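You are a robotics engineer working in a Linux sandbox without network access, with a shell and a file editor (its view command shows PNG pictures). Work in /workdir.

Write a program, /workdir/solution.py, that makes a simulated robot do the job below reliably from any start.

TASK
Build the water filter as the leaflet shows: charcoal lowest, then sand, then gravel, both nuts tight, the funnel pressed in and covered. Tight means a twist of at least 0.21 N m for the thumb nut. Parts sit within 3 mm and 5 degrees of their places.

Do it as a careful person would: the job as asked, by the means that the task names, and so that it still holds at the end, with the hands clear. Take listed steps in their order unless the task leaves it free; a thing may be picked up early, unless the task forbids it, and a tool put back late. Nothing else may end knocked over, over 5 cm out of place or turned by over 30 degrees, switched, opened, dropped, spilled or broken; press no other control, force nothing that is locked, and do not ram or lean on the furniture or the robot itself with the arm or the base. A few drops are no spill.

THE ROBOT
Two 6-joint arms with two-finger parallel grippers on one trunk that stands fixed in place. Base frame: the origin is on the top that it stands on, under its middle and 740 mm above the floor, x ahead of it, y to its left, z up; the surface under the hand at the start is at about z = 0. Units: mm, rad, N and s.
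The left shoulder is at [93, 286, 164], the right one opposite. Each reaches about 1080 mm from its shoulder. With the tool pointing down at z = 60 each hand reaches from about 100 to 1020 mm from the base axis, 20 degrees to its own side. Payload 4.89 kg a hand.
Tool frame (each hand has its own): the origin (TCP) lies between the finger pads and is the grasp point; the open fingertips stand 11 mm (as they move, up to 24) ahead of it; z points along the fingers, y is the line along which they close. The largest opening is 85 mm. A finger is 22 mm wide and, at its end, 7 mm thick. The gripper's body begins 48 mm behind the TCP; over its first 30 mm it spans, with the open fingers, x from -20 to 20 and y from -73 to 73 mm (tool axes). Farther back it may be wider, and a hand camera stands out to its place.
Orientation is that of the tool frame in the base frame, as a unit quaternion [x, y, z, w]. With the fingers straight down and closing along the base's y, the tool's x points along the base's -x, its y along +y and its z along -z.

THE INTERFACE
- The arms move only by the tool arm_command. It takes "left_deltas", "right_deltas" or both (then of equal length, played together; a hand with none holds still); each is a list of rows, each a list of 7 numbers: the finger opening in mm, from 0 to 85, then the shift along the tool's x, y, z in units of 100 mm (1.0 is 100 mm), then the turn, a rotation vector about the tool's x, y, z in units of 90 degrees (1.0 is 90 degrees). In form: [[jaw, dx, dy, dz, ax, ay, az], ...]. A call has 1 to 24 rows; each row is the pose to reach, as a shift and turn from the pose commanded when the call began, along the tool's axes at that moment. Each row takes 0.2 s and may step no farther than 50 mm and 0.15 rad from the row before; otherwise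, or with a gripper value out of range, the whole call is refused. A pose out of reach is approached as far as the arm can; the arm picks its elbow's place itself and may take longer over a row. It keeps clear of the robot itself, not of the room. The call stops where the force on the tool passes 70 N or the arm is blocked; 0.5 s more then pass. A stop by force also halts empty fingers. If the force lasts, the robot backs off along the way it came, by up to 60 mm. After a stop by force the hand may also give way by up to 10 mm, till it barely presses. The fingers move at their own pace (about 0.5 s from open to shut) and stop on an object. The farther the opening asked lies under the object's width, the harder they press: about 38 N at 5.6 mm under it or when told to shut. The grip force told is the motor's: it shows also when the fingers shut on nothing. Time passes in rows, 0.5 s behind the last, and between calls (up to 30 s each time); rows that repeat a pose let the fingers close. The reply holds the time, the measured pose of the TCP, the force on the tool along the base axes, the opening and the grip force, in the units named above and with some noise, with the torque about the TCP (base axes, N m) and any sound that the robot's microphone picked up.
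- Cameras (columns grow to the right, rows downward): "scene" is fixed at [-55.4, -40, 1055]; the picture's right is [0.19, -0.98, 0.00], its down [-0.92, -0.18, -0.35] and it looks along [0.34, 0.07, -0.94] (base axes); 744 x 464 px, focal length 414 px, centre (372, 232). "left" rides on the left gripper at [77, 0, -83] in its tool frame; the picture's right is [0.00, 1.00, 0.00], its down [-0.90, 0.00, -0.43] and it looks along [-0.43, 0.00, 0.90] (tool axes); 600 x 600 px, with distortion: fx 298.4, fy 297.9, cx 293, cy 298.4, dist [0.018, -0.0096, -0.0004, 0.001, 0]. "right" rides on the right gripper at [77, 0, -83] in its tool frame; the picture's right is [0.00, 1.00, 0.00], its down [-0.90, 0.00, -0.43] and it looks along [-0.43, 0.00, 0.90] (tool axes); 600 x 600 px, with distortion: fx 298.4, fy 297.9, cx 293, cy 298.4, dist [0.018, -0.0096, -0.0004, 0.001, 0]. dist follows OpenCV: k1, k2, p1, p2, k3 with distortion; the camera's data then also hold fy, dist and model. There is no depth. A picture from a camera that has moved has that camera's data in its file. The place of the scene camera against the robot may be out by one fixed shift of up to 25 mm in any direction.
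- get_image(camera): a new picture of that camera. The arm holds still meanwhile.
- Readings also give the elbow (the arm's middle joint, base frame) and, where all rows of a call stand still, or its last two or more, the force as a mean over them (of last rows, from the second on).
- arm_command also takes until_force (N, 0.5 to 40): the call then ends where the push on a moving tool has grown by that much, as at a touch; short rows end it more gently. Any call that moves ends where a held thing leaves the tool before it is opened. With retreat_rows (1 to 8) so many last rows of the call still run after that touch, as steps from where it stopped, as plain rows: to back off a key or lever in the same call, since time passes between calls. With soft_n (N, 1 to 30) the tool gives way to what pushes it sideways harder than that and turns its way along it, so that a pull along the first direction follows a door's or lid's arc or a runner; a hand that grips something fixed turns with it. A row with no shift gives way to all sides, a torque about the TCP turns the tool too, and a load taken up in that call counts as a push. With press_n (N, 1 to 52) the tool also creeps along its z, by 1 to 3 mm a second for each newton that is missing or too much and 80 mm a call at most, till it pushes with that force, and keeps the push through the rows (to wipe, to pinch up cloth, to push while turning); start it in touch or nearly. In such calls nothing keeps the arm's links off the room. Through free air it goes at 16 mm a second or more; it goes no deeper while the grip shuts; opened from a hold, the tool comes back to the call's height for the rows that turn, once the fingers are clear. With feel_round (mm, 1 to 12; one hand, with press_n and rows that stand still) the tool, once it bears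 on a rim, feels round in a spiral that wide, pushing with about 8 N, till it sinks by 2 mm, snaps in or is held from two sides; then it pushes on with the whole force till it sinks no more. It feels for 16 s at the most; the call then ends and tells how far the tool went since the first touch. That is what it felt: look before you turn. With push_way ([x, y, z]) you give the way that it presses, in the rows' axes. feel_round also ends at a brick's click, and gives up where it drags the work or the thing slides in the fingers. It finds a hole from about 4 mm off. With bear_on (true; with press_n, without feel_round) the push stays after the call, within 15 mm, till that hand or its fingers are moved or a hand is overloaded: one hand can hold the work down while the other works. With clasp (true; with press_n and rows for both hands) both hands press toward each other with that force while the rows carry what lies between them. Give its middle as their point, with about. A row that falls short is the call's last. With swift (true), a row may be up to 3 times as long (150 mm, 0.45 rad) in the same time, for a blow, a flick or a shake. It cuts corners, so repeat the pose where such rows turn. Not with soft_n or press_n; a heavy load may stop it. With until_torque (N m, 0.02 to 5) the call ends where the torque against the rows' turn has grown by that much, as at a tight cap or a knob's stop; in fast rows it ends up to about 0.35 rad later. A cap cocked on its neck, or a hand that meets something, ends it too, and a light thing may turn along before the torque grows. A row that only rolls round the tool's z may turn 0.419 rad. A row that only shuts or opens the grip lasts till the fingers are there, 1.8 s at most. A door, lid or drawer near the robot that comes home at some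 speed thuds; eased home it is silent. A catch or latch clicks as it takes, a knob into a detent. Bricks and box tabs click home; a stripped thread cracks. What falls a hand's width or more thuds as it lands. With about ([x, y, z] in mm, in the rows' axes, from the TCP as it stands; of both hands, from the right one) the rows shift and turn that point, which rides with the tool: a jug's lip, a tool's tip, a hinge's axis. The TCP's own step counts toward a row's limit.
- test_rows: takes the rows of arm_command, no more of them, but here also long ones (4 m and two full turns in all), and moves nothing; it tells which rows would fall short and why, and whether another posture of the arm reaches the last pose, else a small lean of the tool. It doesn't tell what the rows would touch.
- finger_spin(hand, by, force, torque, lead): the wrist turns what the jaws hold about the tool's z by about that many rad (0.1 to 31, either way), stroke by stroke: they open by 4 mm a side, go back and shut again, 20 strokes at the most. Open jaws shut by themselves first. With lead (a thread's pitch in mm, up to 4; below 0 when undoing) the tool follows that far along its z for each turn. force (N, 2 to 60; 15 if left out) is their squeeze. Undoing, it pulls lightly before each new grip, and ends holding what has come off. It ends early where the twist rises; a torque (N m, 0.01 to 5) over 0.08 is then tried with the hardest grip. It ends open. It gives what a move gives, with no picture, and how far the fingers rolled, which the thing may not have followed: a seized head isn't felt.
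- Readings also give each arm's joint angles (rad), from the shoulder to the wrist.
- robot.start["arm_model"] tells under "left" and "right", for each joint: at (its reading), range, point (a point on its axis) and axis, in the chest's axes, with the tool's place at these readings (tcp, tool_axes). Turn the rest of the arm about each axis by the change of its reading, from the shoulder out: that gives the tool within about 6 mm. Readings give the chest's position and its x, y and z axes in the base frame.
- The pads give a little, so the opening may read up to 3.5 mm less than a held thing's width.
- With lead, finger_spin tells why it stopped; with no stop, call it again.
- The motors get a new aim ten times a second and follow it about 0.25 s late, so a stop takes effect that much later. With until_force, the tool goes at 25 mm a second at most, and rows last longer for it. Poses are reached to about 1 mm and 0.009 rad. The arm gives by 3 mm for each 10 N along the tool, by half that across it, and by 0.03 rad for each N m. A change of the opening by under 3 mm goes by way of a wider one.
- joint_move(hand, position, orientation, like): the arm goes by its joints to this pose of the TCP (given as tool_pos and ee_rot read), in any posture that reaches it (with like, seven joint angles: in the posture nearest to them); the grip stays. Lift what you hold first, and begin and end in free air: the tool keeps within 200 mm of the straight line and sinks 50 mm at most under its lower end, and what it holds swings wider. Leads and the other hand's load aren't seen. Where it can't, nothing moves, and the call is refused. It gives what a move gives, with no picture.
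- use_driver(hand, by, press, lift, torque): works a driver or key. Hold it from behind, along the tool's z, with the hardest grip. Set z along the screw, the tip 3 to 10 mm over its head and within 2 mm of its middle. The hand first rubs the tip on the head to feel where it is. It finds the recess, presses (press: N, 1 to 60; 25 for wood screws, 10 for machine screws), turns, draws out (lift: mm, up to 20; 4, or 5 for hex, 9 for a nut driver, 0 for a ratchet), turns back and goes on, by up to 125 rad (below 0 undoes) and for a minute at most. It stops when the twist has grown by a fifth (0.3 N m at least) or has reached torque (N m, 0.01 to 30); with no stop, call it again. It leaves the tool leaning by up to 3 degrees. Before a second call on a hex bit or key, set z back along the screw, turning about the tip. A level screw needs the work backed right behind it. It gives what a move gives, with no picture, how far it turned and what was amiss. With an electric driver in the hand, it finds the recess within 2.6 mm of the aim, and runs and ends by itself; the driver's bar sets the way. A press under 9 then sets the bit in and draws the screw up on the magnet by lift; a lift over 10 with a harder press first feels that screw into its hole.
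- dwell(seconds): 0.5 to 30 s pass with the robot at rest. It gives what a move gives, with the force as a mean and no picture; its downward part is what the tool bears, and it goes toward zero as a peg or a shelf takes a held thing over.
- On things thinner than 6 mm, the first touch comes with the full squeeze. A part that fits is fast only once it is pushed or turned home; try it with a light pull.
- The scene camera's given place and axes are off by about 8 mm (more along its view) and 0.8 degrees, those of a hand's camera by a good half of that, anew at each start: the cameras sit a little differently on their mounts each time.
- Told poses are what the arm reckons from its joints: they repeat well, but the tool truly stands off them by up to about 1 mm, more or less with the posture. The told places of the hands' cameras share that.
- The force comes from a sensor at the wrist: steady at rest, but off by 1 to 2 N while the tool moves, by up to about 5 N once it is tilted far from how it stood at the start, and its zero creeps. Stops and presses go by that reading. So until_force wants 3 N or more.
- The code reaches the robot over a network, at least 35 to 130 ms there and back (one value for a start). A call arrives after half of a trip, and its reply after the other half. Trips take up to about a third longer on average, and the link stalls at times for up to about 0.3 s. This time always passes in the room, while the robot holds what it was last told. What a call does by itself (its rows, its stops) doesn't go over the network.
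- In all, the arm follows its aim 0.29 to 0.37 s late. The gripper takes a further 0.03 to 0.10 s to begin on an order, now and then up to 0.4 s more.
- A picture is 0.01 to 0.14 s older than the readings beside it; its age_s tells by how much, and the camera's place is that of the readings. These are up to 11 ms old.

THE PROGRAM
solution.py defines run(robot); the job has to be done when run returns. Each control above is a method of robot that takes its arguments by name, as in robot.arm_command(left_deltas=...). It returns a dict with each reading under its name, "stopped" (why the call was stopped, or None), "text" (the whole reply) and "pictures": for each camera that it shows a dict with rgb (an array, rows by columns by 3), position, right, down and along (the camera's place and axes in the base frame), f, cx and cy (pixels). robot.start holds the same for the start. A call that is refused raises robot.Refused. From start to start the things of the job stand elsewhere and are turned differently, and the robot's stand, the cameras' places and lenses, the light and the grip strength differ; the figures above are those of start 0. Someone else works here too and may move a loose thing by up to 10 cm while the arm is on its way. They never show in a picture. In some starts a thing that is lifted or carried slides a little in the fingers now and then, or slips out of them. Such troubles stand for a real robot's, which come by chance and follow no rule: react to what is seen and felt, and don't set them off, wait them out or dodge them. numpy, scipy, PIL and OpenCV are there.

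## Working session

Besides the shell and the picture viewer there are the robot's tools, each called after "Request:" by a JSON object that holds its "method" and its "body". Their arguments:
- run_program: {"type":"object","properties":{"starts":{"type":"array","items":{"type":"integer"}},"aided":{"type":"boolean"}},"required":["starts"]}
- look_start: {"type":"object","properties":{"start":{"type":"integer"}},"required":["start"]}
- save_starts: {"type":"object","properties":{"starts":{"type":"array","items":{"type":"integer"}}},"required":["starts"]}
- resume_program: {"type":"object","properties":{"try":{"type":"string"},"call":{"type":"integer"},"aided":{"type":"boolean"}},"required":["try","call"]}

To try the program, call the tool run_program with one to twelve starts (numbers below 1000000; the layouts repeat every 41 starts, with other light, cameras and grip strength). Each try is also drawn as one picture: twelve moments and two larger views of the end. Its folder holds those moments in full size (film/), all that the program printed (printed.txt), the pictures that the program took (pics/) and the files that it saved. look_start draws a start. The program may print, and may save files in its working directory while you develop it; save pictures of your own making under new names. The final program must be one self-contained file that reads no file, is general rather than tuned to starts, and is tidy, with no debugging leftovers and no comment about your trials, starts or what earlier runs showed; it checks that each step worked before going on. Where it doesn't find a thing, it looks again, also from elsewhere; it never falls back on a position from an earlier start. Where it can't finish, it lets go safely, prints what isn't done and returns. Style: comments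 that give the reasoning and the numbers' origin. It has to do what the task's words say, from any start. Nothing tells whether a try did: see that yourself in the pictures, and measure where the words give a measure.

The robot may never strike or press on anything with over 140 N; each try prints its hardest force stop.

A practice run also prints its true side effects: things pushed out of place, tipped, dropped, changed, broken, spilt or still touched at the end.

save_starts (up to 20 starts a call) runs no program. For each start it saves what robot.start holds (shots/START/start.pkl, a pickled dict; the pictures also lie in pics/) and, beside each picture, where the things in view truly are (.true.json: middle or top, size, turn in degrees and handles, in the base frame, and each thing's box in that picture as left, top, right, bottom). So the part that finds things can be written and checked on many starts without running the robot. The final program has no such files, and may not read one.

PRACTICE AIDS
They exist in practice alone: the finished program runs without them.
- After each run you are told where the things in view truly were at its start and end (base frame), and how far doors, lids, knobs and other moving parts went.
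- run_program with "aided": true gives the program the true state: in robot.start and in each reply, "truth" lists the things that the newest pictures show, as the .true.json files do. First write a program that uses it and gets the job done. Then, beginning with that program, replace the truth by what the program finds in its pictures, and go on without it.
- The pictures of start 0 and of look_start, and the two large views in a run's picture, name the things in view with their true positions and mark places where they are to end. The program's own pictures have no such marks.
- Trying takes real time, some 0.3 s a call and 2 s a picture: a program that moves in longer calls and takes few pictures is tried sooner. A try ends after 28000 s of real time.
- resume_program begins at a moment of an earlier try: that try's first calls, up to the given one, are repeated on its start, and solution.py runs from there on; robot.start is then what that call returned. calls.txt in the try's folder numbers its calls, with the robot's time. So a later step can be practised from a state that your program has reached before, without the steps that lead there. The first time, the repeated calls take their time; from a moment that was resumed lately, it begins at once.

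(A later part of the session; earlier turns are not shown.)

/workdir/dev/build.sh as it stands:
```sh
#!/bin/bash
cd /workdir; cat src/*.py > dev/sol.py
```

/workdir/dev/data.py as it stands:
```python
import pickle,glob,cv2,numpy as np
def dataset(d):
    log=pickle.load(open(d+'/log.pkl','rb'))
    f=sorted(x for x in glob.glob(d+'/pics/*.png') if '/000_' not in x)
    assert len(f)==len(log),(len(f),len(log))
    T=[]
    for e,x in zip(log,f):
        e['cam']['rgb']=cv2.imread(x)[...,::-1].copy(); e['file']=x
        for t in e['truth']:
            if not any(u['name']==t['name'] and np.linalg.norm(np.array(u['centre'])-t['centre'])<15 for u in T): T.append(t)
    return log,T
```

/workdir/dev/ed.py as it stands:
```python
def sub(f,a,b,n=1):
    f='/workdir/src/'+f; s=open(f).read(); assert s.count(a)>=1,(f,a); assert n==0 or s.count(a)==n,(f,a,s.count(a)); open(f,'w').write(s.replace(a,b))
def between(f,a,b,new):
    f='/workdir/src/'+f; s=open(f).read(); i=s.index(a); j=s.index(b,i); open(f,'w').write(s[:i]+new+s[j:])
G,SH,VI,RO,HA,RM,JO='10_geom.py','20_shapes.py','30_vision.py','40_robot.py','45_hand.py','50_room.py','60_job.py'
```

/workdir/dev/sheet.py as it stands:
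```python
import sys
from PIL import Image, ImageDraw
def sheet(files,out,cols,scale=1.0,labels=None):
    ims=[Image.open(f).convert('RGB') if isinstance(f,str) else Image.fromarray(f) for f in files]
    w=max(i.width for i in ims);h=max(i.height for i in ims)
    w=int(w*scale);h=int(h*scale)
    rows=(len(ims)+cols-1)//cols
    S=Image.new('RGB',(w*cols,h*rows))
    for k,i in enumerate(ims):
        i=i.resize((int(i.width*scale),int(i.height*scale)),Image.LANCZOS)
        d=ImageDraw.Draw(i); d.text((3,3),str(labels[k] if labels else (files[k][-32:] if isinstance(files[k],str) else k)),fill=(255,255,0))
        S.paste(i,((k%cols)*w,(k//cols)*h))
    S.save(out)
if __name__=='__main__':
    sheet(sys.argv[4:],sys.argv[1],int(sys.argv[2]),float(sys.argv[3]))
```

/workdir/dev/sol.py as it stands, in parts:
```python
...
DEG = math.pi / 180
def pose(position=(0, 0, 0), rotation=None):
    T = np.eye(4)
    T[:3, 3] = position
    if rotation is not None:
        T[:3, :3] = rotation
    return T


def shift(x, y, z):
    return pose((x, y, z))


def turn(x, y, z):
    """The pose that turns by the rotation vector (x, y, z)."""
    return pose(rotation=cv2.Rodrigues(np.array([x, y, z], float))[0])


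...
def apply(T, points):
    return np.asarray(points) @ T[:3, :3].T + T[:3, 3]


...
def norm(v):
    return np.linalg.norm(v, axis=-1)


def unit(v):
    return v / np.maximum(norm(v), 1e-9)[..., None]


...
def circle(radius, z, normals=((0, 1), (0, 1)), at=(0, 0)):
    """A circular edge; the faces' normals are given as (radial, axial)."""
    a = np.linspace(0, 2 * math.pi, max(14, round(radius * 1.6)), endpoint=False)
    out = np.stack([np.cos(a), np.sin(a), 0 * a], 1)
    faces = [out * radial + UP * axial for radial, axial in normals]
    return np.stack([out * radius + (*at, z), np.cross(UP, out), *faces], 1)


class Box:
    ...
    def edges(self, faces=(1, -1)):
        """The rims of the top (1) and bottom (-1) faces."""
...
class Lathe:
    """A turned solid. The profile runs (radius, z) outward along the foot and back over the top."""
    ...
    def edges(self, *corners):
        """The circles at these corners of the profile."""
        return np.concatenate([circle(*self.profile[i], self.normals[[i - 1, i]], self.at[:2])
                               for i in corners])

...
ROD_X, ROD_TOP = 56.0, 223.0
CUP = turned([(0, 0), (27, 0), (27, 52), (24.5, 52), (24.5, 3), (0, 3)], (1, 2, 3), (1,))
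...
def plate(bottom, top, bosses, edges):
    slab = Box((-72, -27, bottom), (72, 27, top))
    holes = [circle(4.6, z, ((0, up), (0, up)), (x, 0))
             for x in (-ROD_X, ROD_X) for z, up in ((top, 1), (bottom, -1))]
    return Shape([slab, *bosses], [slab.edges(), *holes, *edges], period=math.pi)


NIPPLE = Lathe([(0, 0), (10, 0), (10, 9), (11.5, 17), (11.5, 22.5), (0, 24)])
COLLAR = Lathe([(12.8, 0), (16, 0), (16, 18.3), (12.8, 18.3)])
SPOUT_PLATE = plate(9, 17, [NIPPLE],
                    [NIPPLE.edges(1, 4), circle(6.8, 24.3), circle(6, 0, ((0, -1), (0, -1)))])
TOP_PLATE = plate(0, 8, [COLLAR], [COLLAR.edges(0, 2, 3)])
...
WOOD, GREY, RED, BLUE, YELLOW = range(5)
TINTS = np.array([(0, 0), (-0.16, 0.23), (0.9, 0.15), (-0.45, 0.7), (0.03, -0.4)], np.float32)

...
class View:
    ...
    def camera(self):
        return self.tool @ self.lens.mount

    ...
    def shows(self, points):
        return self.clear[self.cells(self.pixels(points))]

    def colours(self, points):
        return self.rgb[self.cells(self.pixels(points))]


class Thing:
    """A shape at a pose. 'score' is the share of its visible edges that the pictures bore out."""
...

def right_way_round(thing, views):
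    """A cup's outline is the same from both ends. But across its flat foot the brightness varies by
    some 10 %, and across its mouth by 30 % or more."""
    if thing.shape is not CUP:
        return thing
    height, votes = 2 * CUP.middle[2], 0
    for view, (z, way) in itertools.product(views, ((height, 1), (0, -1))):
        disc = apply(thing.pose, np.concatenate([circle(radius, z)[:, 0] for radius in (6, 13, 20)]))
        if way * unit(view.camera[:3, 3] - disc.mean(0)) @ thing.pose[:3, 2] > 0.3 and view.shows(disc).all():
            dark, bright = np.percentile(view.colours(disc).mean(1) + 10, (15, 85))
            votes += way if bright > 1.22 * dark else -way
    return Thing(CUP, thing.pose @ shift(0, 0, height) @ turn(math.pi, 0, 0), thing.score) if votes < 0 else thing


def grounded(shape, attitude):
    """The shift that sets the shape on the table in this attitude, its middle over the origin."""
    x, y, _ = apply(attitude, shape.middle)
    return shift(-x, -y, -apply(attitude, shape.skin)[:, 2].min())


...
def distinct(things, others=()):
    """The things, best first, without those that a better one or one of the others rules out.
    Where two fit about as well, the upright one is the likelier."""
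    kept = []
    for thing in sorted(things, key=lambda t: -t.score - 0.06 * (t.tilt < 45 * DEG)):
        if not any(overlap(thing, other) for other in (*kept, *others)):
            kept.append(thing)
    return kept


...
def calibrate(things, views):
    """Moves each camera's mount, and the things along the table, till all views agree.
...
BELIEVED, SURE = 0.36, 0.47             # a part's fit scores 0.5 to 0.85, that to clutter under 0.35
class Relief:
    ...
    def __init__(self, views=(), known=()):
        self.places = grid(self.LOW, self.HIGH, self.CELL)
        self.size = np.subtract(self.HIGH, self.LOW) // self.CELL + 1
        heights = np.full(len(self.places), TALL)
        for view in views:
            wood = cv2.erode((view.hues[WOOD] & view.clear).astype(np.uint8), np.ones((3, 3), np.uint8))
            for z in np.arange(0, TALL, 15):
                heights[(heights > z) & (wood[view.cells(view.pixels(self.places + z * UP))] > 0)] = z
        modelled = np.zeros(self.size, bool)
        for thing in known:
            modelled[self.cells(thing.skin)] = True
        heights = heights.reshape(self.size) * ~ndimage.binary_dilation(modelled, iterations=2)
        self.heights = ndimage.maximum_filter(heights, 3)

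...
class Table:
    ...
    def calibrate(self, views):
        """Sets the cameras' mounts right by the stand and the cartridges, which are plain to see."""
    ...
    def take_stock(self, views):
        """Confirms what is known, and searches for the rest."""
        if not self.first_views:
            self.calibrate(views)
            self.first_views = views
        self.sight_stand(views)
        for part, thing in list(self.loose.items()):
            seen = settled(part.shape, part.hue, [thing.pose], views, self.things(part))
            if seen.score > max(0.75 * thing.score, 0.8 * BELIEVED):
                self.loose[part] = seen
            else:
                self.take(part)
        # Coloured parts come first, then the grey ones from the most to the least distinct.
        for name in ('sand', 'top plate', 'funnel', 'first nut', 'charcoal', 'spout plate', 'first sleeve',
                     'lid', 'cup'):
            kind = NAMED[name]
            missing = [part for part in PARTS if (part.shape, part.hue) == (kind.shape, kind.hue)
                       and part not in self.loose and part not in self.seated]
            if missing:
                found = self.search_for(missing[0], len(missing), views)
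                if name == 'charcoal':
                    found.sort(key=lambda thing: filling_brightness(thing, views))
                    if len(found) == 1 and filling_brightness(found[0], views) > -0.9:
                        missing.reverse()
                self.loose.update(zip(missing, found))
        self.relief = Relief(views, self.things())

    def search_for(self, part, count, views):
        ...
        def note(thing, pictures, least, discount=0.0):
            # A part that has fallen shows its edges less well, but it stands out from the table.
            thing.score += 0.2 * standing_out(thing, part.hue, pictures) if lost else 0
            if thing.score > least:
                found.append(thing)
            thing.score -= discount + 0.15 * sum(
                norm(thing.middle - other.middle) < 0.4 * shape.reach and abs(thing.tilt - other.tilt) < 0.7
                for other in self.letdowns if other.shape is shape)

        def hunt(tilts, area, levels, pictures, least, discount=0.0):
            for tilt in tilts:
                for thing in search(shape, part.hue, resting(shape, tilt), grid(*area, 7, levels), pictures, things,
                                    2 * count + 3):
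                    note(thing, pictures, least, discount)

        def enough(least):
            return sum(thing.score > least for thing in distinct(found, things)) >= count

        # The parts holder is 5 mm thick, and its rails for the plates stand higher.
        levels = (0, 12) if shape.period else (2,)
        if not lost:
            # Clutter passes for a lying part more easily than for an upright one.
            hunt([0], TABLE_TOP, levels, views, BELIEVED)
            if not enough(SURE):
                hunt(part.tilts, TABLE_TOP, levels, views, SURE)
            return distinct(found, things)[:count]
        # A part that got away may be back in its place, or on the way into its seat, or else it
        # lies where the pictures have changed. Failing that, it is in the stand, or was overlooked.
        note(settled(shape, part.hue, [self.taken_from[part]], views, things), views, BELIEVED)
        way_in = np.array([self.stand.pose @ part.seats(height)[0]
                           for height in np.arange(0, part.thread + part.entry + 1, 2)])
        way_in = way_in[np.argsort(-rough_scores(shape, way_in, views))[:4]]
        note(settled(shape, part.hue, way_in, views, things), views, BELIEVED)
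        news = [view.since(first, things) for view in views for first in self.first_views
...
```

```bash
cd /workdir; ls runs | tail -30; cat dev/lg.sh dev/exp6.py; cat dev/tools.py
```

```text
014_start34
014_start35
014_start7
015_start25
016_start25
017_start1
017_start10
017_start11
017_start16
017_start37
017_start39
017_start4
017_start5
017_start6
017_start7
017_start8
017_start9
018_start1
019_start1
019_start10
019_start11
019_start16
019_start37
019_start39
019_start4
019_start5
019_start6
019_start7
019_start8
019_start9
#!/bin/bash
# lg.sh run from to : filtered log between two times
grep -v -E "^ *[0-9.]+ +(arm_command|dwell) .*\['head pan[^']*'\]$" /workdir/runs/$1/log.txt | sed -E "s/'head pan[^']*',? ?//; s/ true tilt/ tt/; s/arm_command //; s/ +/ /g" | awk -v a=$2 -v b=$3 '$1>=a && $1<=b' | grep -v -E "\\['hardest press[^']*'\\]$" | cut -c1-${4:-190}


# ===== practice only: lets parts fall, to exercise the recovery =====
DROP = {'left': None, 'done': set(), 'rng': None}
P_DROP, MAX_DROPS = 0.33, 4
def arm_drop(job, *a):
    if DROP['rng'] is None: DROP['rng'] = np.random.default_rng(int(np.sum(job.robot.start['pictures']['scene']['rgb'], dtype=np.int64)) + 1)
    p = G['part']; DROP['left'] = None
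    if p not in DROP['done']:
        DROP['done'].add(p)
        if DROP['rng'].random() < P_DROP and DROP.get('n', 0) < MAX_DROPS: DROP['left'] = int(DROP['rng'].integers(4, 34))
hook(Job, 'lift', arm_drop)
hook(Job, 'lower', lambda *a: DROP.update(left=None))
_send = Hand.send
def send(self, poses, **o):
    k = DROP['left']
    if k is None or not self.load: return _send(self, poses, **o)
    if k >= len(poses):
        DROP['left'] -= len(poses); return _send(self, poses, **o)
    DROP['left'] = None; DROP['n'] = DROP.get('n', 0) + 1
    poses = poses[:k + 3]; rows = self.rows(poses)
    for r in rows[f'{self.name}_deltas'][k:]: r[0] = min(self.held_width + 6, 85)
    self.reply = self.robot.arm_command(**rows); self.resync(); say('INJECT', G['part'].name, self.aim[:3, 3])
    self.open(self.held_width + 8); raise Setback('it was let fall')
Hand.send = send
import sys; sys.path.insert(0,'/workdir/dev')
import pickle,glob,time,re,json,os
from sol import *
from data import dataset
from sheet import sheet
SH={'filter stand':STAND,'steel cup':CUP,'spacer sleeve':SLEEVE,'spout plate':SPOUT_PLATE,'top plate':TOP_PLATE,'charcoal cartridge':CARTRIDGE,'sand cartridge':CARTRIDGE,'gravel cartridge':CARTRIDGE,'funnel lid':LID,'thumb nut':NUT,'funnel':FUNNEL}
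def lenses(start):
    d=pickle.load(open(f'/workdir/shots/{start}/start.pkl','rb')); L={}
    for h in ('left','right'):
        L[h]=Lens(d['pictures'][h],pose(d[h+'_tool_pos'],Rotation.from_matrix(np.array(d['arm_model'][h]['tool_axes']).T).as_matrix()))
    return L
def load_set(d):
    log,T=dataset(d); L=lenses(int(d.split('start')[-1]))
    V=[View(L[e['hand']],e['cam'],85) for e in log]
    for v,e in zip(V,log): v.tag=e['tag']; v.hand=e['hand']
    return L,V,T
def tpose(t):
    s=SH[t['name']]
    if t['name']=='leaflet': return shift(*t['centre'][:2],0)@turn(0,0,t['yaw']*DEG)@shift(0,-96,0)
    return shift(*t['centre'][:2],t['centre'][2]-t['size'][2]/2 if t['tilt'] else t['foot_top_z'][0])@turn(0,0,t['yaw']*DEG)
def crop(view,things,centre,size,px=300,others=()):
    c=view.pixels(np.array(centre,float)); d=apply(inverse(view.camera),np.array(centre,float))[2]
    s=px/(size*298/d)
    M=np.array([[s,0,px/2-s*c[0]],[0,s,px/2-s*c[1]]])
    im=cv2.warpAffine(view.rgb,M,(px,px),flags=cv2.INTER_CUBIC)
    im=(255*np.clip(im/np.percentile(im,99.5),0,1)**0.8).astype(np.uint8)
    for t in things:
        p,_=visible_edges(t,view,others)
        for q in view.pixels(apply(t.pose,p)):
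            q=M@[*q,1]; cv2.circle(im,(int(round(q[0])),int(round(q[1]))),1,(0,255,0),-1)
    return im
def load_run(d):
    """Views of a dev run, with the mounts as last calibrated; view.e is the log entry."""
    if not os.path.isdir(d): d=glob.glob(f'/workdir/runs/{d}')[0]
    log=pickle.load(open(d+'/log.pkl','rb')); f=sorted((x for x in glob.glob(d+'/pics/*.png') if '/000_' not in x),key=lambda x:int(os.path.basename(x).split('_')[0]))
    assert len(f)>=len(log),(len(f),len(log))
    L={}
    class Lazy(dict):
        def __missing__(s,i):
            e=log[i]; cam=dict(e['cam'],rgb=cv2.imread(f[i])[...,::-1].copy()); h=e['hand']
            if h not in L:
                L[h]=Lens(cam,camera_pose(cam)@inverse(e['told'])); L[h].mount=[x for x in log if x['hand']==h][-1]['mount']
            v=View(L[h],cam,e['width']); v.e=e; v.i=i; s[i]=v; return v
    V=Lazy()
    for i in range(12): V[i]
    return log,V
TN = {'cup':'steel cup','spout plate':'spout plate','charcoal':'charcoal cartridge','sand':'sand cartridge','gravel':'gravel cartridge','first sleeve':'spacer sleeve','second sleeve':'spacer sleeve','top plate':'top plate','first nut':'thumb nut','second nut':'thumb nut','funnel':'funnel','lid':'funnel lid','stand':'filter stand'}
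def nearest(truth,name,p):
    T=[t for t in truth if t['name']==TN.get(name,name)]
    return min(T,key=lambda t:norm(np.subtract(t['centre'],p))) if T else None
```

```bash
cd /workdir; grep -rh -i "leant" runs/019*/log.txt runs/019*/*/log.txt 2>/dev/null | cut -c1-420 | head; cat dev/smoke.py dev/fake.py | head -150
```

```text
 393.5     arm_command {'until_force': 4} [357.0, -141.5, 152.7] F [0.1, 0.2, -1.5] w 51.2  ['the right wrist leant on something, up to 56 N', 'hardest press of base, trunk or arm so far: 56 N']
 395.3     arm_command {'until_force': 4} [363.2, -138.8, 139.0] F [0.2, 0.5, -1.6] w 51.2  ['the right wrist leant on something, up to 141 N', 'hardest press of base, trunk or arm so far: 133 N', 'stopped in row 4 (right hand): the arm was blocked (hand on something outside)']
"""Runs solution.py offline with canned pictures and a vision that believes its priors. smoke.py start [part=tilt ...]"""
import sys,os; sys.path.insert(0,'/workdir'); 
from fake import *
import solution as S
import tempfile; os.chdir(tempfile.mkdtemp()); st=int(sys.argv[1]) if len(sys.argv)>1 else 0
class F2(Fake):
    def get_image(s,camera):
        p=dict(s.start['pictures'][camera]); h=[h for h in S.G['job'].hands if h.name==camera][0]; C=s.T[camera]@h.lens.told
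        p.update(position=C[:3,3],right=C[:3,0],down=C[:3,1],along=C[:3,2]); return dict(pictures={camera:p})
    def arm_command(s,**k):
        rows=k.get('left_deltas') or k.get('right_deltas'); s.w=S.G.get('gw',0) if rows[-1][0]==S.G.get('gw',0)-10 else 0
        touch=k.get('until_force')==5 or k.get('until_force')==4 and S.G['tag'].startswith('press_in')
        if touch:
            key='left_deltas' if 'left_deltas' in k else 'right_deltas'; k[key]=rows[:max(1,len(rows)-7)]
        r=Fake.arm_command(s,**k); r['time_s']=s.t; r['stopped']='touch' if touch else None; return r
    def finger_spin(s,**k): return dict(s.r,text='rose to the torque')
stand,loose,heights,truth=pickle.load(open(f'/workdir/cache/{st}.pkl','rb'))
def lay(p,P,tilt):
    shape=p.shape; return S.Thing(shape,shift(*P[:2,3],0)@turn(0,0,1.0)@S.resting(shape,tilt)[0],0.6)
TILT={a.split('=')[0]:int(a.split('=')[1]) for a in sys.argv[2:]}
def stock(self,views):
    if not self.loose and not self.seated:
        self.stand=S.Thing(S.STAND,stand); self.loose={S.NAMED[n]:S.Thing(S.NAMED[n].shape,P,0.6) for n,P in loose.items()}
        for n,t in TILT.items(): self.loose[S.NAMED[n]]=lay(S.NAMED[n],loose[n],t)
    for p in S.PARTS:
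        if p not in self.loose and p not in self.seated:
            t=S.Thing(p.shape,self.taken_from[p]).tilt/DEG; self.loose[p]=lay(p,self.taken_from[p],0 if t<61 else round(t)); S.say('   released at',round(t))
    self.relief.heights=heights
S.Table.take_stock=stock; S.right_way_round=lambda t,v:t
S._locate=lambda shape,guesses,*a,**k:S.Thing(shape,guesses[0],0.6); S._fit=lambda thing,*a,**k:S.Thing(thing.shape,thing.pose,0.6)
S.hook(S.Job,'plan_grip',None,lambda s,r,dt,p:S.G.update(gw=r.width))
if __name__=='__main__': S.run(F2(st)); print(''.join(l[:150] for l in open("log.txt") if re.search('grip|PRINT|set_down|released|rror|File',l)))
"""Offline robot: kinematics only; survey pictures come from an old dataset."""
from tools import *
import sol
class Fake:
    class Refused(Exception): pass
    def __init__(s,start):
        s.start=pickle.load(open(f'/workdir/shots/{start}/start.pkl','rb')); s.r={k:v for k,v in s.start.items()}; s.t=0
        s.T={h:pose(s.r[h+'_tool_pos'],Rotation.from_quat(s.r[h+'_ee_rot']).as_matrix()) for h in('left','right')}; s.trace=[]
    def arm_command(s,left_deltas=None,right_deltas=None,**k):
        h='left' if left_deltas else 'right'; rows=left_deltas or right_deltas; T0=prev=s.T[h]; assert 1<=len(rows)<=24
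        for r in rows:
            T=T0@twist(np.r_[np.array(r[1:4])*100,np.array(r[4:])*math.pi/2]); d=inverse(prev)@T
            assert norm(d[:3,3])<=50 and norm(rotvec(d))<=0.15 and 0<=r[0]<=85,(d,r); prev=T; s.trace.append((h,T))
        s.T[h]=T; s.t+=0.2*len(rows)+0.5
        s.r=dict(s.r,stopped=None,text='',**{h+'_tool_pos':T[:3,3],h+'_ee_rot':Rotation.from_matrix(T[:3,:3]).as_quat(),h+'_width':max(rows[-1][0],s.__dict__.get('w',0))}); return s.r
    def dwell(s,seconds): s.t+=seconds; return s.r
    def test_rows(s,**k): return dict(text='ok')
```

```bash
cd /workdir/dev; for f in t28 t30 t31 t32 t33 t9 t21; do echo "--- $f"; cat $f.py; done; cd ..; grep -h " grip " runs/01[479]*/log.txt | awk '{print "lean",$9,"toollean",$12}' | sort | uniq -c | sort -rn | head -20
```

```text
--- t28
import sys; sys.argv=['x',sys.argv[1],*sys.argv[2:]]; name=sys.argv.pop(2)
from smoke import *
np.set_printoptions(precision=1,suppress=True,linewidth=200)
job=S.Job(S.Spy(F2(st))); S.G['part']=S.NAMED[name]; job.begin(); stock(job.table,[]); tb=job.table
for p in S.PARTS:
    if p.name==name: break
    tb.take(p); tb.build_in(p)
job.grasp(p); job.lift(); h=job.hand; print(S.TXT[-6:]); print(h.name,h.aim[:3,3],h.aim[:3,2],h.linkage.joints(h.aim))
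for level in range(100,640,60):
    c=job.climb(h.aim,level,h.opening); print(level,c if c is None else c[:3,3], round(job.gap(h,shift(0,0,level-h.aim[2,3])@h.aim,h.opening,(),h.load,8),1))
--- t30
from tools import *
rows=[]
def row(run,ids,name,size):
    log,V=load_run(run); r=[]
    for i in ids:
        t=[t for t in log[i]['truth'] if t['name']==name]
        if t and V[i].shows(np.array([t[0]['centre']],float))[0]: r.append(crop(V[i],[],t[0]['centre'],size,260))
    rows.append(np.hstack((r+[np.zeros((260,260,3),np.uint8)]*6)[:6]))
row('019_start5',[55,80,*range(56,68)],'spout plate',100)
row('019_start7',[30,*range(18,30)],'spout plate',100)
row('019_start10',range(13,25),'sand cartridge',140)
cv2.imwrite('/workdir/view/a.png',np.vstack(rows)[...,::-1])
--- t31
from tools import *
np.set_printoptions(precision=2,suppress=True,linewidth=200)
for d in sorted(glob.glob('/workdir/runs/01[49]_*')):
    log,V=load_run(d); e=log[12]; out=[]
    for n,pts in (('sand',circle(19,36)[:,0]),('sand',circle(26,18)[:,0]),('first nut',circle(10,15)[:,0])):
        th=Thing(NAMED[n].shape,e['loose'][n]); ts=[]
        for i in range(12):
            v=V[i]; p=apply(th.pose,pts)
            if pts[0,2]==18: p=p[(unit(v.camera[:3,3]-p)*unit((p-th.middle)*(1,1,0))).sum(1)>0.3]
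            if len(p) and v.shows(p).all(): ts.append(np.median(tint(v.colours(p)),0)-np.median(v.lens.woods,0))
        out.append(np.median(ts,0) if ts else None)
    th=Thing(CARTRIDGE,e['loose']['sand'])
    print(os.path.basename(d),*out,'wood',np.median(V[0].lens.woods,0),'share %.2f'%hue_share(th,YELLOW,showing([V[i] for i in range(12)],th)))
--- t32
from tools import *
import sol
np.set_printoptions(precision=2,suppress=True,linewidth=200)
for d in ['019_start10','014_start34','019_start7','014_start25','019_start16','014_start23']:
    out=[]
    for y in ((0.03,-0.4),(0,-0.28),(-0.04,-0.24)):
        sol.TINTS[YELLOW]=y; log,V=load_run(d); e=log[12]; S=[V[i] for i in range(12)]; th=Thing(CARTRIDGE,e['loose']['sand'])
        out.append('share %.2f yellow %.3f wood %.3f'%(hue_share(th,YELLOW,showing(S,th)),np.mean([v.hues[YELLOW][v.clear].mean() for v in S]),np.mean([v.hues[WOOD][v.clear].mean() for v in S])))
    print(d,' | '.join(out))
print(CARTRIDGE.core)
--- t33
from tools import *
ims=[]
for run,i,name in (('019_start8',58,'charcoal'),('019_start9',103,'top plate')):
    log,V=load_run(run); v=V[i]; e=v.e; st=Thing(filter_shape(len(e['seated'])),e['stand']); ld=Thing(NAMED[name].shape,v.tool@e['load'])
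    p,_=visible_edges(st,v,[ld]); im=v.rgb.astype(np.uint8).copy()
    for q in v.pixels(apply(st.pose,p)): cv2.circle(im,(int(q[0]),int(q[1])),1,(0,255,0),-1)
    print(len(p),fit(st,[v],(4,4,1,0.004,0.004,0.03),[ld],(5,3,2,1.5)).score); ims.append(im)
cv2.imwrite('/workdir/view/a.png',np.hstack(ims)[...,::-1])
--- t9
"""t9.py run [max]: offline surveys on logged pictures; prints the candidates for lost parts"""
from tools import *
import sol
np.set_printoptions(precision=1,suppress=True,linewidth=200)
run=sys.argv[1]
def report(tb,T,only=None):
    out=[]
    for p,f in tb.loose.items():
        if only and p.name not in only: continue
        t=nearest(T,p.name,f.middle); e=f.middle-t['centre'] if t else np.ones(3)*999
        bad=norm(e)>3.5 or abs(f.tilt/DEG-t['tilt'])>4
        out.append(f"{p.name.replace('first ','').replace('second ','')} {f.score:.2f}"+(f" !{f.middle} err{e} tilt {f.tilt/DEG:.0f}/{t and t['tilt']}" if bad else f" t{t['tilt']:.0f}"))
    print(run,'; '.join(out))
log,V=load_run(run); S=[V[i] for i in range(12)]; T=[t for v in S for t in v.e['truth']]
for v in S: v.lens.mount=v.lens.told
firsts=[i for i in range(12,len(log)) if log[i]['tag'].startswith('survey') and not log[i-1]['tag'].startswith('survey')][:int(sys.argv[2]) if sys.argv[2:] else 99]
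t0=time.time(); tb=Table(); tb.take_stock(S); FIRST=dict(tb.loose); report(tb,T); print('   n',len(tb.loose),'cpu',round(time.time()-t0))
_d=sol.distinct
def distinct(t,o=()):
    r=_d(t,o); sol.LAST=r; return r
sol.distinct=distinct
_sf=Table.search_for
def sf(self,part,count,views):
    r=_sf(self,part,count,views); print('      cands',part.name,[(round(float(t.score),2),t.middle.round().tolist(),round(t.tilt/DEG)) for t in sol.LAST[:4]]); return r
Table.search_for=sf
for i in firsts:
    S=[V[k] for k in range(i,i+12)]; e=S[0].e; T=[t for v in S for t in v.e['truth']]
    tb.seated=[NAMED[n] for n in e['seated']]; tb.stand=Thing(filter_shape(len(tb.seated)),e['stand'])
    tb.loose={NAMED[n]:Thing(NAMED[n].shape,P) for n,P in e['loose'].items()}
    miss=[p.name for p in PARTS if p not in tb.seated and p not in tb.loose]
    tb.taken_from={NAMED[n]:P for n,P in e['taken'].items()}
    t0=time.time(); tb.take_stock(S); print('  resurvey',i,miss,'cpu',round(time.time()-t0),'n',len(tb.loose)+len(tb.seated)); report(tb,T,miss)
--- t21
"""lists pictures with fallen parts (truth)"""
from tools import *
for d in sorted(glob.glob('/workdir/runs/01[1-9]_start*')):
    if not os.path.exists(d+'/log.pkl'): continue
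    log=pickle.load(open(d+'/log.pkl','rb')); seen={}
    for i,e in enumerate(log):
        if not isinstance(e,dict) or not e.get('tag','').startswith('survey'): continue
        for t in e['truth']:
            if t['name'] in SH and t.get('tilt',0)>35: seen.setdefault((t['name'],tuple(np.round(np.array(t['centre'])/5)*5),round(t['tilt'])),[]).append(i)
    for k,v in seen.items(): print(os.path.basename(d),k[0],[int(x) for x in k[1]],k[2],v[0],v[-1],len(v))
    195 lean 0 toollean 0
     22 lean 15 toollean 15
     12 lean it toollean lies
      7 lean 30 toollean 30
      6 lean 135 toollean 45
      6 lean 0 toollean 1
      5 lean 45 toollean 47
      4 lean 0 toollean 5
      3 lean 45 toollean 45
      3 lean 30 toollean 60
      3 lean 30 toollean 58
      3 lean 105 toollean 18
      2 lean 75 toollean 15
      2 lean 60 toollean 60
      2 lean 45 toollean 43
      2 lean 30 toollean 59
      2 lean 15 toollean 8
      2 lean 15 toollean 18
      2 lean 105 toollean 11
      2 lean 0 toollean 8
```

```bash
cd /workdir/dev; python3 t30.py; python3 t21.py | grep -i plate; cd ..; grep -h -B3 " grip .*lean \(15\|30\) tool" runs/01[49]*/log.txt | grep -E "grasp:| grip " | cut -c1-130 | head -60
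```

```text
019_start11 spout plate [260, 5, 15] 175 27 164 132
019_start37 top plate [185, 70, 10] 180 104 154 48
019_start37 top plate [190, 70, 10] 180 156 180 24
019_start37 top plate [190, 65, 10] 180 182 193 12
019_start5 spout plate [170, 70, 10] 180 43 54 12
019_start5 spout plate [170, 65, 10] 180 56 154 96
 344.2 grasp:first sleeve pic 32
 344.2    grip left w 20 spin 0 lean 15 tool lean 15 risk 3.2 prospect 25.7 cpu 12.8
 416.6 grasp:second sleeve pic 36
 416.6    grip left w 20 spin 15 lean 15 tool lean 15 risk 0.4 prospect 25.7 cpu 14.8
 324.7 grasp:first sleeve pic 32
 324.7    grip left w 20 spin -105 lean 15 tool lean 15 risk 0.2 prospect 25.7 cpu 11.4
 410.1 grasp:second sleeve pic 36
 410.1    grip left w 20 spin 15 lean 30 tool lean 30 risk 3.4 prospect 26 cpu 15.1
 364.1 grasp:first sleeve pic 32
 364.1    grip right w 20 spin -45 lean 15 tool lean 15 risk 4.0 prospect 26 cpu 14.4
1176.1 grasp:funnel pic 59
1176.1    grip left w 58 spin -75 lean 30 tool lean 30 risk 30.4 prospect 26 cpu 5.9
 162.3 grasp:spout plate pic 16
 162.3    grip right w 54 spin 0 lean 15 tool lean 22 risk 0.0 prospect 0 cpu 0.6
 448.9 grasp:second sleeve pic 37
 448.9    grip left w 20 spin -135 lean 15 tool lean 15 risk 0.6 prospect 25.7 cpu 14.5
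 407.6 grasp:second sleeve pic 36
 407.6    grip left w 20 spin 60 lean 15 tool lean 15 risk 10.2 prospect 26 cpu 14.2
 696.0 grasp:second sleeve pic 65
 696.0    grip left w 20 spin -90 lean 30 tool lean 58 risk 15.7 prospect 19.4 cpu 4.4
1049.1 grasp:second sleeve pic 104
1049.1    grip left w 20 spin -90 lean 30 tool lean 59 risk 15.6 prospect 22.6 cpu 4.4
1100.4    grip left w 20 spin -90 lean 30 tool lean 59 risk 6.2 prospect 22.6 cpu 4.5
1179.8 grasp:second sleeve pic 117
1179.8    grip left w 20 spin -90 lean 30 tool lean 64 risk 9.0 prospect 21.7 cpu 3.3
1277.6 grasp:second sleeve pic 129
1277.6    grip left w 20 spin -90 lean 30 tool lean 62 risk 15.2 prospect 24.5 cpu 4.8
 492.8 grasp:gravel pic 52
 492.8    grip right w 52 spin 0 lean 15 tool lean 15 risk 0.0 prospect 26 cpu 5.7
 673.4 grasp:first sleeve pic 72
 673.4    grip left w 20 spin 150 lean 30 tool lean 60 risk 8.1 prospect 26 cpu 9.9
 707.3    grip left w 20 spin 150 lean 30 tool lean 60 risk 10.2 prospect 26 cpu 10.5
 721.2    grip left w 20 spin 150 lean 30 tool lean 60 risk 8.7 prospect 26 cpu 11.5
 810.4 grasp:first sleeve pic 87
 810.4    grip right w 20 spin 0 lean 15 tool lean 62 risk 4.5 prospect 25.7 cpu 10.5
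1346.2 grasp:first sleeve pic 143
1346.2    grip right w 20 spin -90 lean 30 tool lean 58 risk 40.7 prospect 25.6 cpu 3.9
1395.5    grip right w 20 spin -90 lean 30 tool lean 58 risk 36.0 prospect 25.6 cpu 3.5
1872.5 grasp:second nut pic 172
1872.5    grip left w 30 spin -150 lean 30 tool lean 30 risk 0.0 prospect 0 cpu 0.6
 325.5 grasp:sand pic 34
 325.5    grip left w 52 spin -150 lean 15 tool lean 15 risk 0.0 prospect 26 cpu 2.0
 561.5 grasp:first sleeve pic 48
 561.5    grip left w 20 spin 75 lean 15 tool lean 15 risk 7.1 prospect 26 cpu 12.5
 388.1 grasp:second sleeve pic 37
 388.1    grip right w 20 spin 165 lean 15 tool lean 15 risk 2.0 prospect 26 cpu 15.0
 502.3 grasp:gravel pic 54
 502.3    grip right w 52 spin -75 lean 30 tool lean 30 risk 0.0 prospect 17.8 cpu 1.8
 592.6 grasp:second sleeve pic 62
 592.6    grip right w 20 spin 0 lean 30 tool lean 30 risk 4.0 prospect 26 cpu 14.2
 406.4 grasp:second sleeve pic 36
 406.4    grip left w 20 spin 15 lean 30 tool lean 30 risk 2.5 prospect 26 cpu 71.7
 483.0 grasp:top plate pic 41
 483.0    grip right w 32 spin 90 lean 15 tool lean 8 risk 0.0 prospect 21.3 cpu 0.6
 638.3 grasp:top plate pic 54
 638.3    grip right w 32 spin 90 lean 15 tool lean 7 risk 0.0 prospect 21.3 cpu 0.6
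 803.9 grasp:top plate pic 67
 803.9    grip right w 32 spin 150 lean 15 tool lean 13 risk 1.3 prospect 21.3 cpu 0.7
 922.8 grasp:first nut pic 72
 922.8    grip right w 30 spin 60 lean 30 tool lean 30 risk 5.1 prospect 0 cpu 2.9
```

View /workdir/view/a.png

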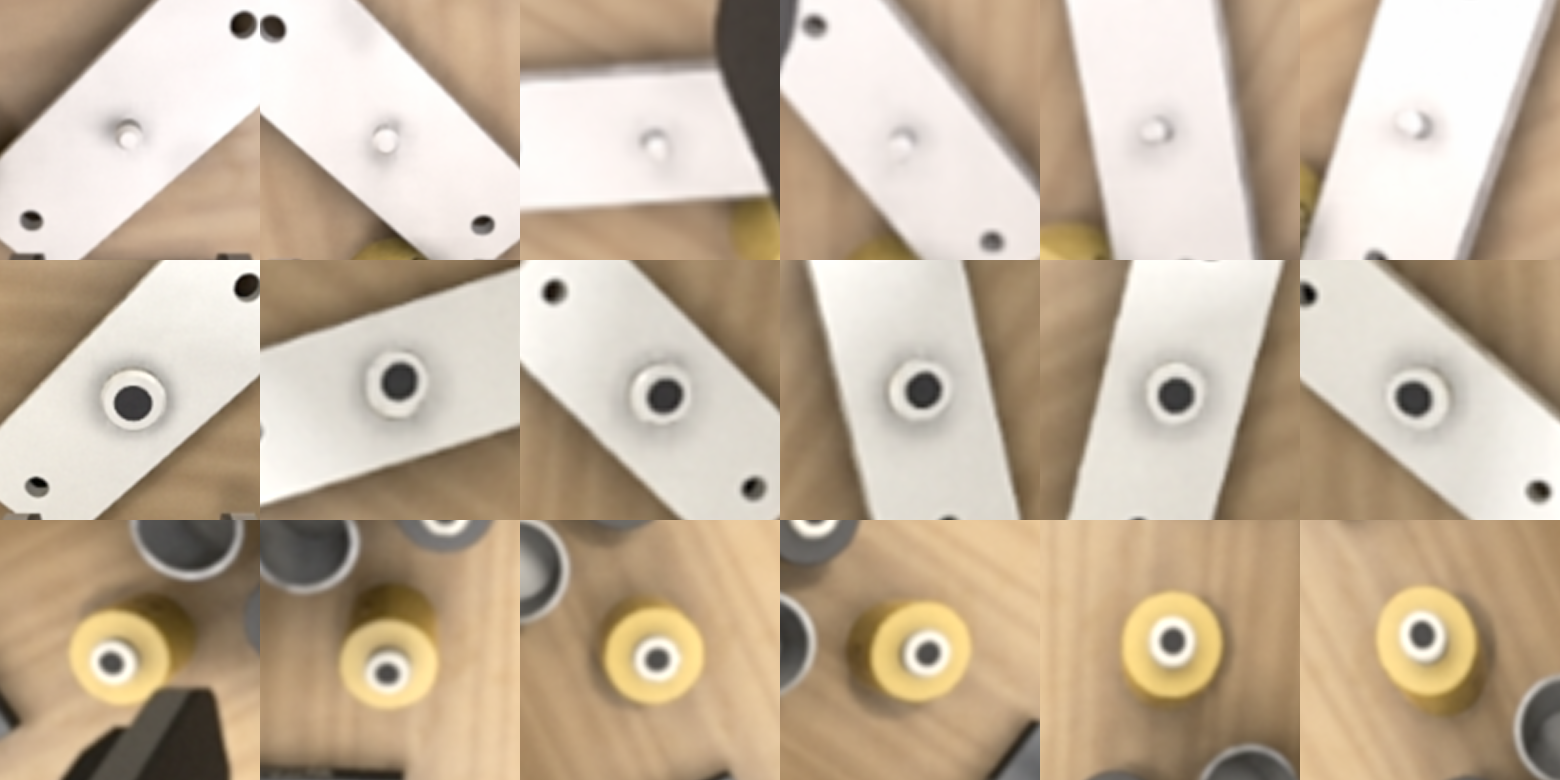

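```bash
cd /workdir; cp -r src src_019; cd dev; cat > /tmp/e1.py <<'EOF'
from ed import *
# ---- shapes
sub(SH,"""NIPPLE = Lathe([(0, 0), (10, 0), (10, 9), (11.5, 17), (11.5, 22.5), (0, 24)])""",
"""SPOUT = Lathe([(0, 0), (4.6, 0), (4.6, 17), (11.5, 17), (11.5, 22.5), (0, 24)])""")
sub(SH,"""SPOUT_PLATE = plate(9, 17, [NIPPLE],
                    [NIPPLE.edges(1, 4), circle(6.8, 24.3), circle(6, 0, ((0, -1), (0, -1)))])""",
"""SPOUT_PLATE = plate(9, 17, [SPOUT], [SPOUT.edges(1, 4), circle(6.8, 24.3)])""")
# ---- vision
sub(VI,"(0.03, -0.4)","(-0.03, -0.24)")
between(VI,"def right_way_round","def grounded",'''# Two parts have the same outline from both ends. For each: its height, the radii at which its
# ends are read, and a ratio of brightness that only its upper end exceeds. A cup's flat foot varies
# by some 10 % and its mouth by 30 % or more; the nipple's mesh is under half as bright as the spout.
TWO_FACED = {CUP: (52, (6, 13, 20), 1.22), SPOUT_PLATE: (26, (2, 4, 19), 1.6)}


def right_way_round(thing, views):
    if thing.shape not in TWO_FACED:
        return thing
    (height, radii, ratio), votes = TWO_FACED[thing.shape], 0
    for view, (z, way) in itertools.product(views, ((height, 1), (0, -1))):
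        disc = apply(thing.pose, np.concatenate([circle(radius, z)[:, 0] for radius in radii]))
        if way * unit(view.camera[:3, 3] - disc.mean(0)) @ thing.pose[:3, 2] > 0.3 and view.shows(disc).all():
            dark, bright = np.percentile(view.colours(disc).mean(1) + 10, (15, 85))
            votes += way if bright > ratio * dark else -way
    flip = shift(0, 0, height) @ turn(math.pi, 0, 0) if votes < 0 else np.eye(4)
    return Thing(thing.shape, thing.pose @ flip, thing.score)


''')
sub(VI,"""    Where two fit about as well, the upright one is the likelier.\"\"\"
    kept = []
    for thing in sorted(things, key=lambda t: -t.score - 0.06 * (t.tilt < 45 * DEG)):""",
"""    Of two round things that fit about as well, the upright one is the likelier.\"\"\"
    kept = []
    for thing in sorted(things, key=lambda t: -t.score - 0.06 * (t.tilt < 45 * DEG and not t.shape.period)):""")
# ---- room
sub(RM,"""            self.calibrate(views)
            self.first_views = views""","""            self.first_views = [copy.copy(view) for view in views]
            self.calibrate(views)""")
sub(RM,"""            thing.score -= discount + 0.15 * sum(
                norm(thing.middle - other.middle) < 0.4 * shape.reach and abs(thing.tilt - other.tilt) < 0.7
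                for other in self.letdowns if other.shape is shape)""",
"""            thing.score -= discount + sum(
                0.08 + 0.07 * (abs(thing.tilt - other.tilt) < 0.7) for other in self.letdowns
                if other.shape is shape and norm(thing.middle - other.middle) < 0.4 * shape.reach)""")
sub(RM,"""        if not enough(SURE):
            middle = self.stand.middle[:2]
            hunt((0, *part.tilts), (middle - 80, middle + 80), (12, 88, part.seat[1]), views, SURE, 0.1)""",
"""        if not enough(SURE + 0.18):
            middle, ledges = self.stand.middle[:2], {12, 88, part.seat[1], ROD_TOP if shape.period else 12}
            hunt((0, *part.tilts), (middle - 80, middle + 80), sorted(ledges), views, SURE, 0.1)""")
sub(RM,"""        self.heights = ndimage.maximum_filter(heights, 3)""",
"""        # The leaflet leans back at 70 degrees, and the foot of so steep a face is hard to see.
        slope = self.CELL * math.tan(70 * DEG) * np.arange(self.size[0])[:, None]
        self.heights = ndimage.maximum_filter(np.minimum.accumulate(heights - slope) + slope, 3)""")
EOF
python3 /tmp/e1.py; ./build.sh; (python3 t9.py 019_start5 3 > /tmp/a5 2>&1 &  python3 t9.py 019_start37 9 > /tmp/a37 2>&1; wait); cat /tmp/a5 /tmp/a37 | cut -c1-260
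```

```text
019_start5 sand 0.64 t0; top plate 0.80 t0; funnel 0.79 t0; nut 0.63 t0; nut 0.56 t0; charcoal 0.64 t0; gravel 0.64 t0; spout plate 0.80 t2; sleeve 0.59 t0; sleeve 0.56 t0; lid 0.71 t0; cup 0.64 t0
   n 12 cpu 68
      cands spout plate [(0.49, [298.0, 256.0, 13.0], 8), (0.37, [367.0, 183.0, 13.0], 10)]
  resurvey 17 ['spout plate'] cpu 23 n 12
019_start5 spout plate 0.29 ![297.9 255.7  13.1] err[   5.9  189.7 -221.9] tilt 8/0
      cands spout plate [(0.49, [298.0, 256.0, 13.0], 5), (0.38, [364.0, 183.0, 13.0], 9)]
  resurvey 30 ['spout plate'] cpu 22 n 12
019_start5 spout plate 0.29 ![298.2 255.6  12.7] err[   6.2  189.6 -222.3] tilt 5/0
      cands spout plate [(0.81, [169.0, 69.0, 12.0], 0), (0.49, [298.0, 256.0, 13.0], 8)]
  resurvey 43 ['spout plate'] cpu 24 n 12
019_start5 spout plate 0.61 ![169.3  68.6  11.9] err[-0.7 -0.4 -0.1] tilt 0/180
019_start37 sand 0.52 t0; top plate 0.81 t11; funnel 0.78 t0; nut 0.70 t0; nut 0.68 t0; charcoal 0.75 t0; gravel 0.57 t0; spout plate 0.81 t0; sleeve 0.62 t0; sleeve 0.59 t0; lid 0.74 t0; cup 0.69 t0
   n 12 cpu 66
      cands charcoal [(0.85, [474.0, 93.0, 21.0], 0)]
  resurvey 21 ['charcoal'] cpu 16 n 12
019_start37 charcoal 0.65 t0
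      cands top plate [(1.01, [173.0, 308.0, 23.0], 11)]
  resurvey 54 ['top plate'] cpu 11 n 12
019_start37 top plate 0.81 t12
      cands top plate [(1.01, [171.0, 316.0, 21.0], 21)]
  resurvey 67 ['top plate'] cpu 14 n 12
019_start37 top plate 0.81 t21
      cands top plate [(0.99, [185.0, 72.0, 9.0], 180)]
  resurvey 104 ['top plate'] cpu 18 n 12
019_start37 top plate 0.79 t180
      cands top plate [(0.98, [185.0, 74.0, 9.0], 179)]
  resurvey 117 ['top plate'] cpu 18 n 12
019_start37 top plate 0.78 t180
      cands top plate [(1.01, [186.0, 73.0, 9.0], 180)]
  resurvey 130 ['top plate'] cpu 16 n 12
019_start37 top plate 0.81 t180
      cands top plate [(1.0, [185.0, 73.0, 9.0], 180)]
  resurvey 143 ['top plate'] cpu 17 n 12
019_start37 top plate 0.80 t180
      cands top plate [(1.0, [187.0, 72.0, 9.0], 180)]
  resurvey 156 ['top plate'] cpu 17 n 12
019_start37 top plate 0.80 t180
      cands top plate [(0.99, [187.0, 72.0, 9.0], 179)]
  resurvey 169 ['top plate'] cpu 19 n 12
019_start37 top plate 0.79 t180Traceback (most recent call last):
  File "/tmp/e1.py", line 1, in <module>
    from ed import *
ModuleNotFoundError: No module named 'ed'
```

```bash
cd /workdir; diff -rq src src_019 && echo same; cd dev; PYTHONPATH=/workdir/dev python3 /tmp/e1.py && ./build.sh && (python3 t9.py 019_start5 4 > /tmp/a5 2>&1 &  python3 t9.py 019_start11 2 > /tmp/a11 2>&1; wait); cat /tmp/a5 /tmp/a11 | cut -c1-260
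```

```text
same
019_start5 sand 0.65 t0; top plate 0.80 t0; funnel 0.79 t0; nut 0.63 t0; nut 0.56 t0; charcoal 0.64 t0; gravel 0.64 t0; spout plate 0.81 t2; sleeve 0.59 t0; sleeve 0.55 t0; lid 0.71 t0; cup 0.64 t0
   n 12 cpu 72
      cands spout plate [(0.7, [291.0, 66.0, 236.0], 2), (0.54, [297.0, 256.0, 12.0], 174), (0.51, [365.0, -25.0, 235.0], 43), (0.47, [294.0, -47.0, 208.0], 4)]
  resurvey 17 ['spout plate'] cpu 33 n 12
019_start5 spout plate 0.50 t0
      cands spout plate [(0.68, [291.0, 66.0, 236.0], 2), (0.53, [298.0, 256.0, 12.0], 175), (0.52, [339.0, -42.0, 222.0], 133), (0.4, [386.0, 182.0, 12.0], 172)]
  resurvey 30 ['spout plate'] cpu 31 n 12
019_start5 spout plate 0.48 t0
      cands spout plate [(0.91, [169.0, 68.0, 12.0], 180), (0.62, [157.0, 85.0, 12.0], 180), (0.54, [297.0, 256.0, 12.0], 173)]
  resurvey 43 ['spout plate'] cpu 23 n 12
019_start5 spout plate 0.71 t180
      cands spout plate [(0.92, [169.0, 65.0, 12.0], 180), (0.63, [158.0, 82.0, 12.0], 180), (0.55, [297.0, 256.0, 12.0], 175)]
  resurvey 56 ['spout plate'] cpu 24 n 12
019_start5 spout plate 0.72 t180
019_start11 sand 0.75 t0; top plate 0.75 t12; funnel 0.78 t0; nut 0.72 t0; nut 0.70 t0; charcoal 0.77 t0; gravel 0.65 t0; spout plate 0.81 t0; sleeve 0.57 t0; sleeve 0.57 t0; lid 0.67 t0; cup 0.71 t0
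   n 12 cpu 69
      cands cup [(0.83, [347.0, 20.0, 38.0], 0), (0.53, [369.0, -717.0, 27.0], 90), (0.52, [-59.0, 525.0, 36.0], 90), (0.45, [-87.0, 542.0, 27.0], 90)]
  resurvey 14 ['cup'] cpu 16 n 12
019_start11 cup 0.63 t0
      cands spout plate [(0.95, [259.0, 8.0, 12.0], 175), (0.45, [254.0, 204.0, 12.0], 179), (0.38, [379.0, -693.0, 17.0], 14), (0.37, [-111.0, 555.0, 12.0], 174)]
  resurvey 27 ['spout plate'] cpu 25 n 12
019_start11 spout plate 0.75 t175
```

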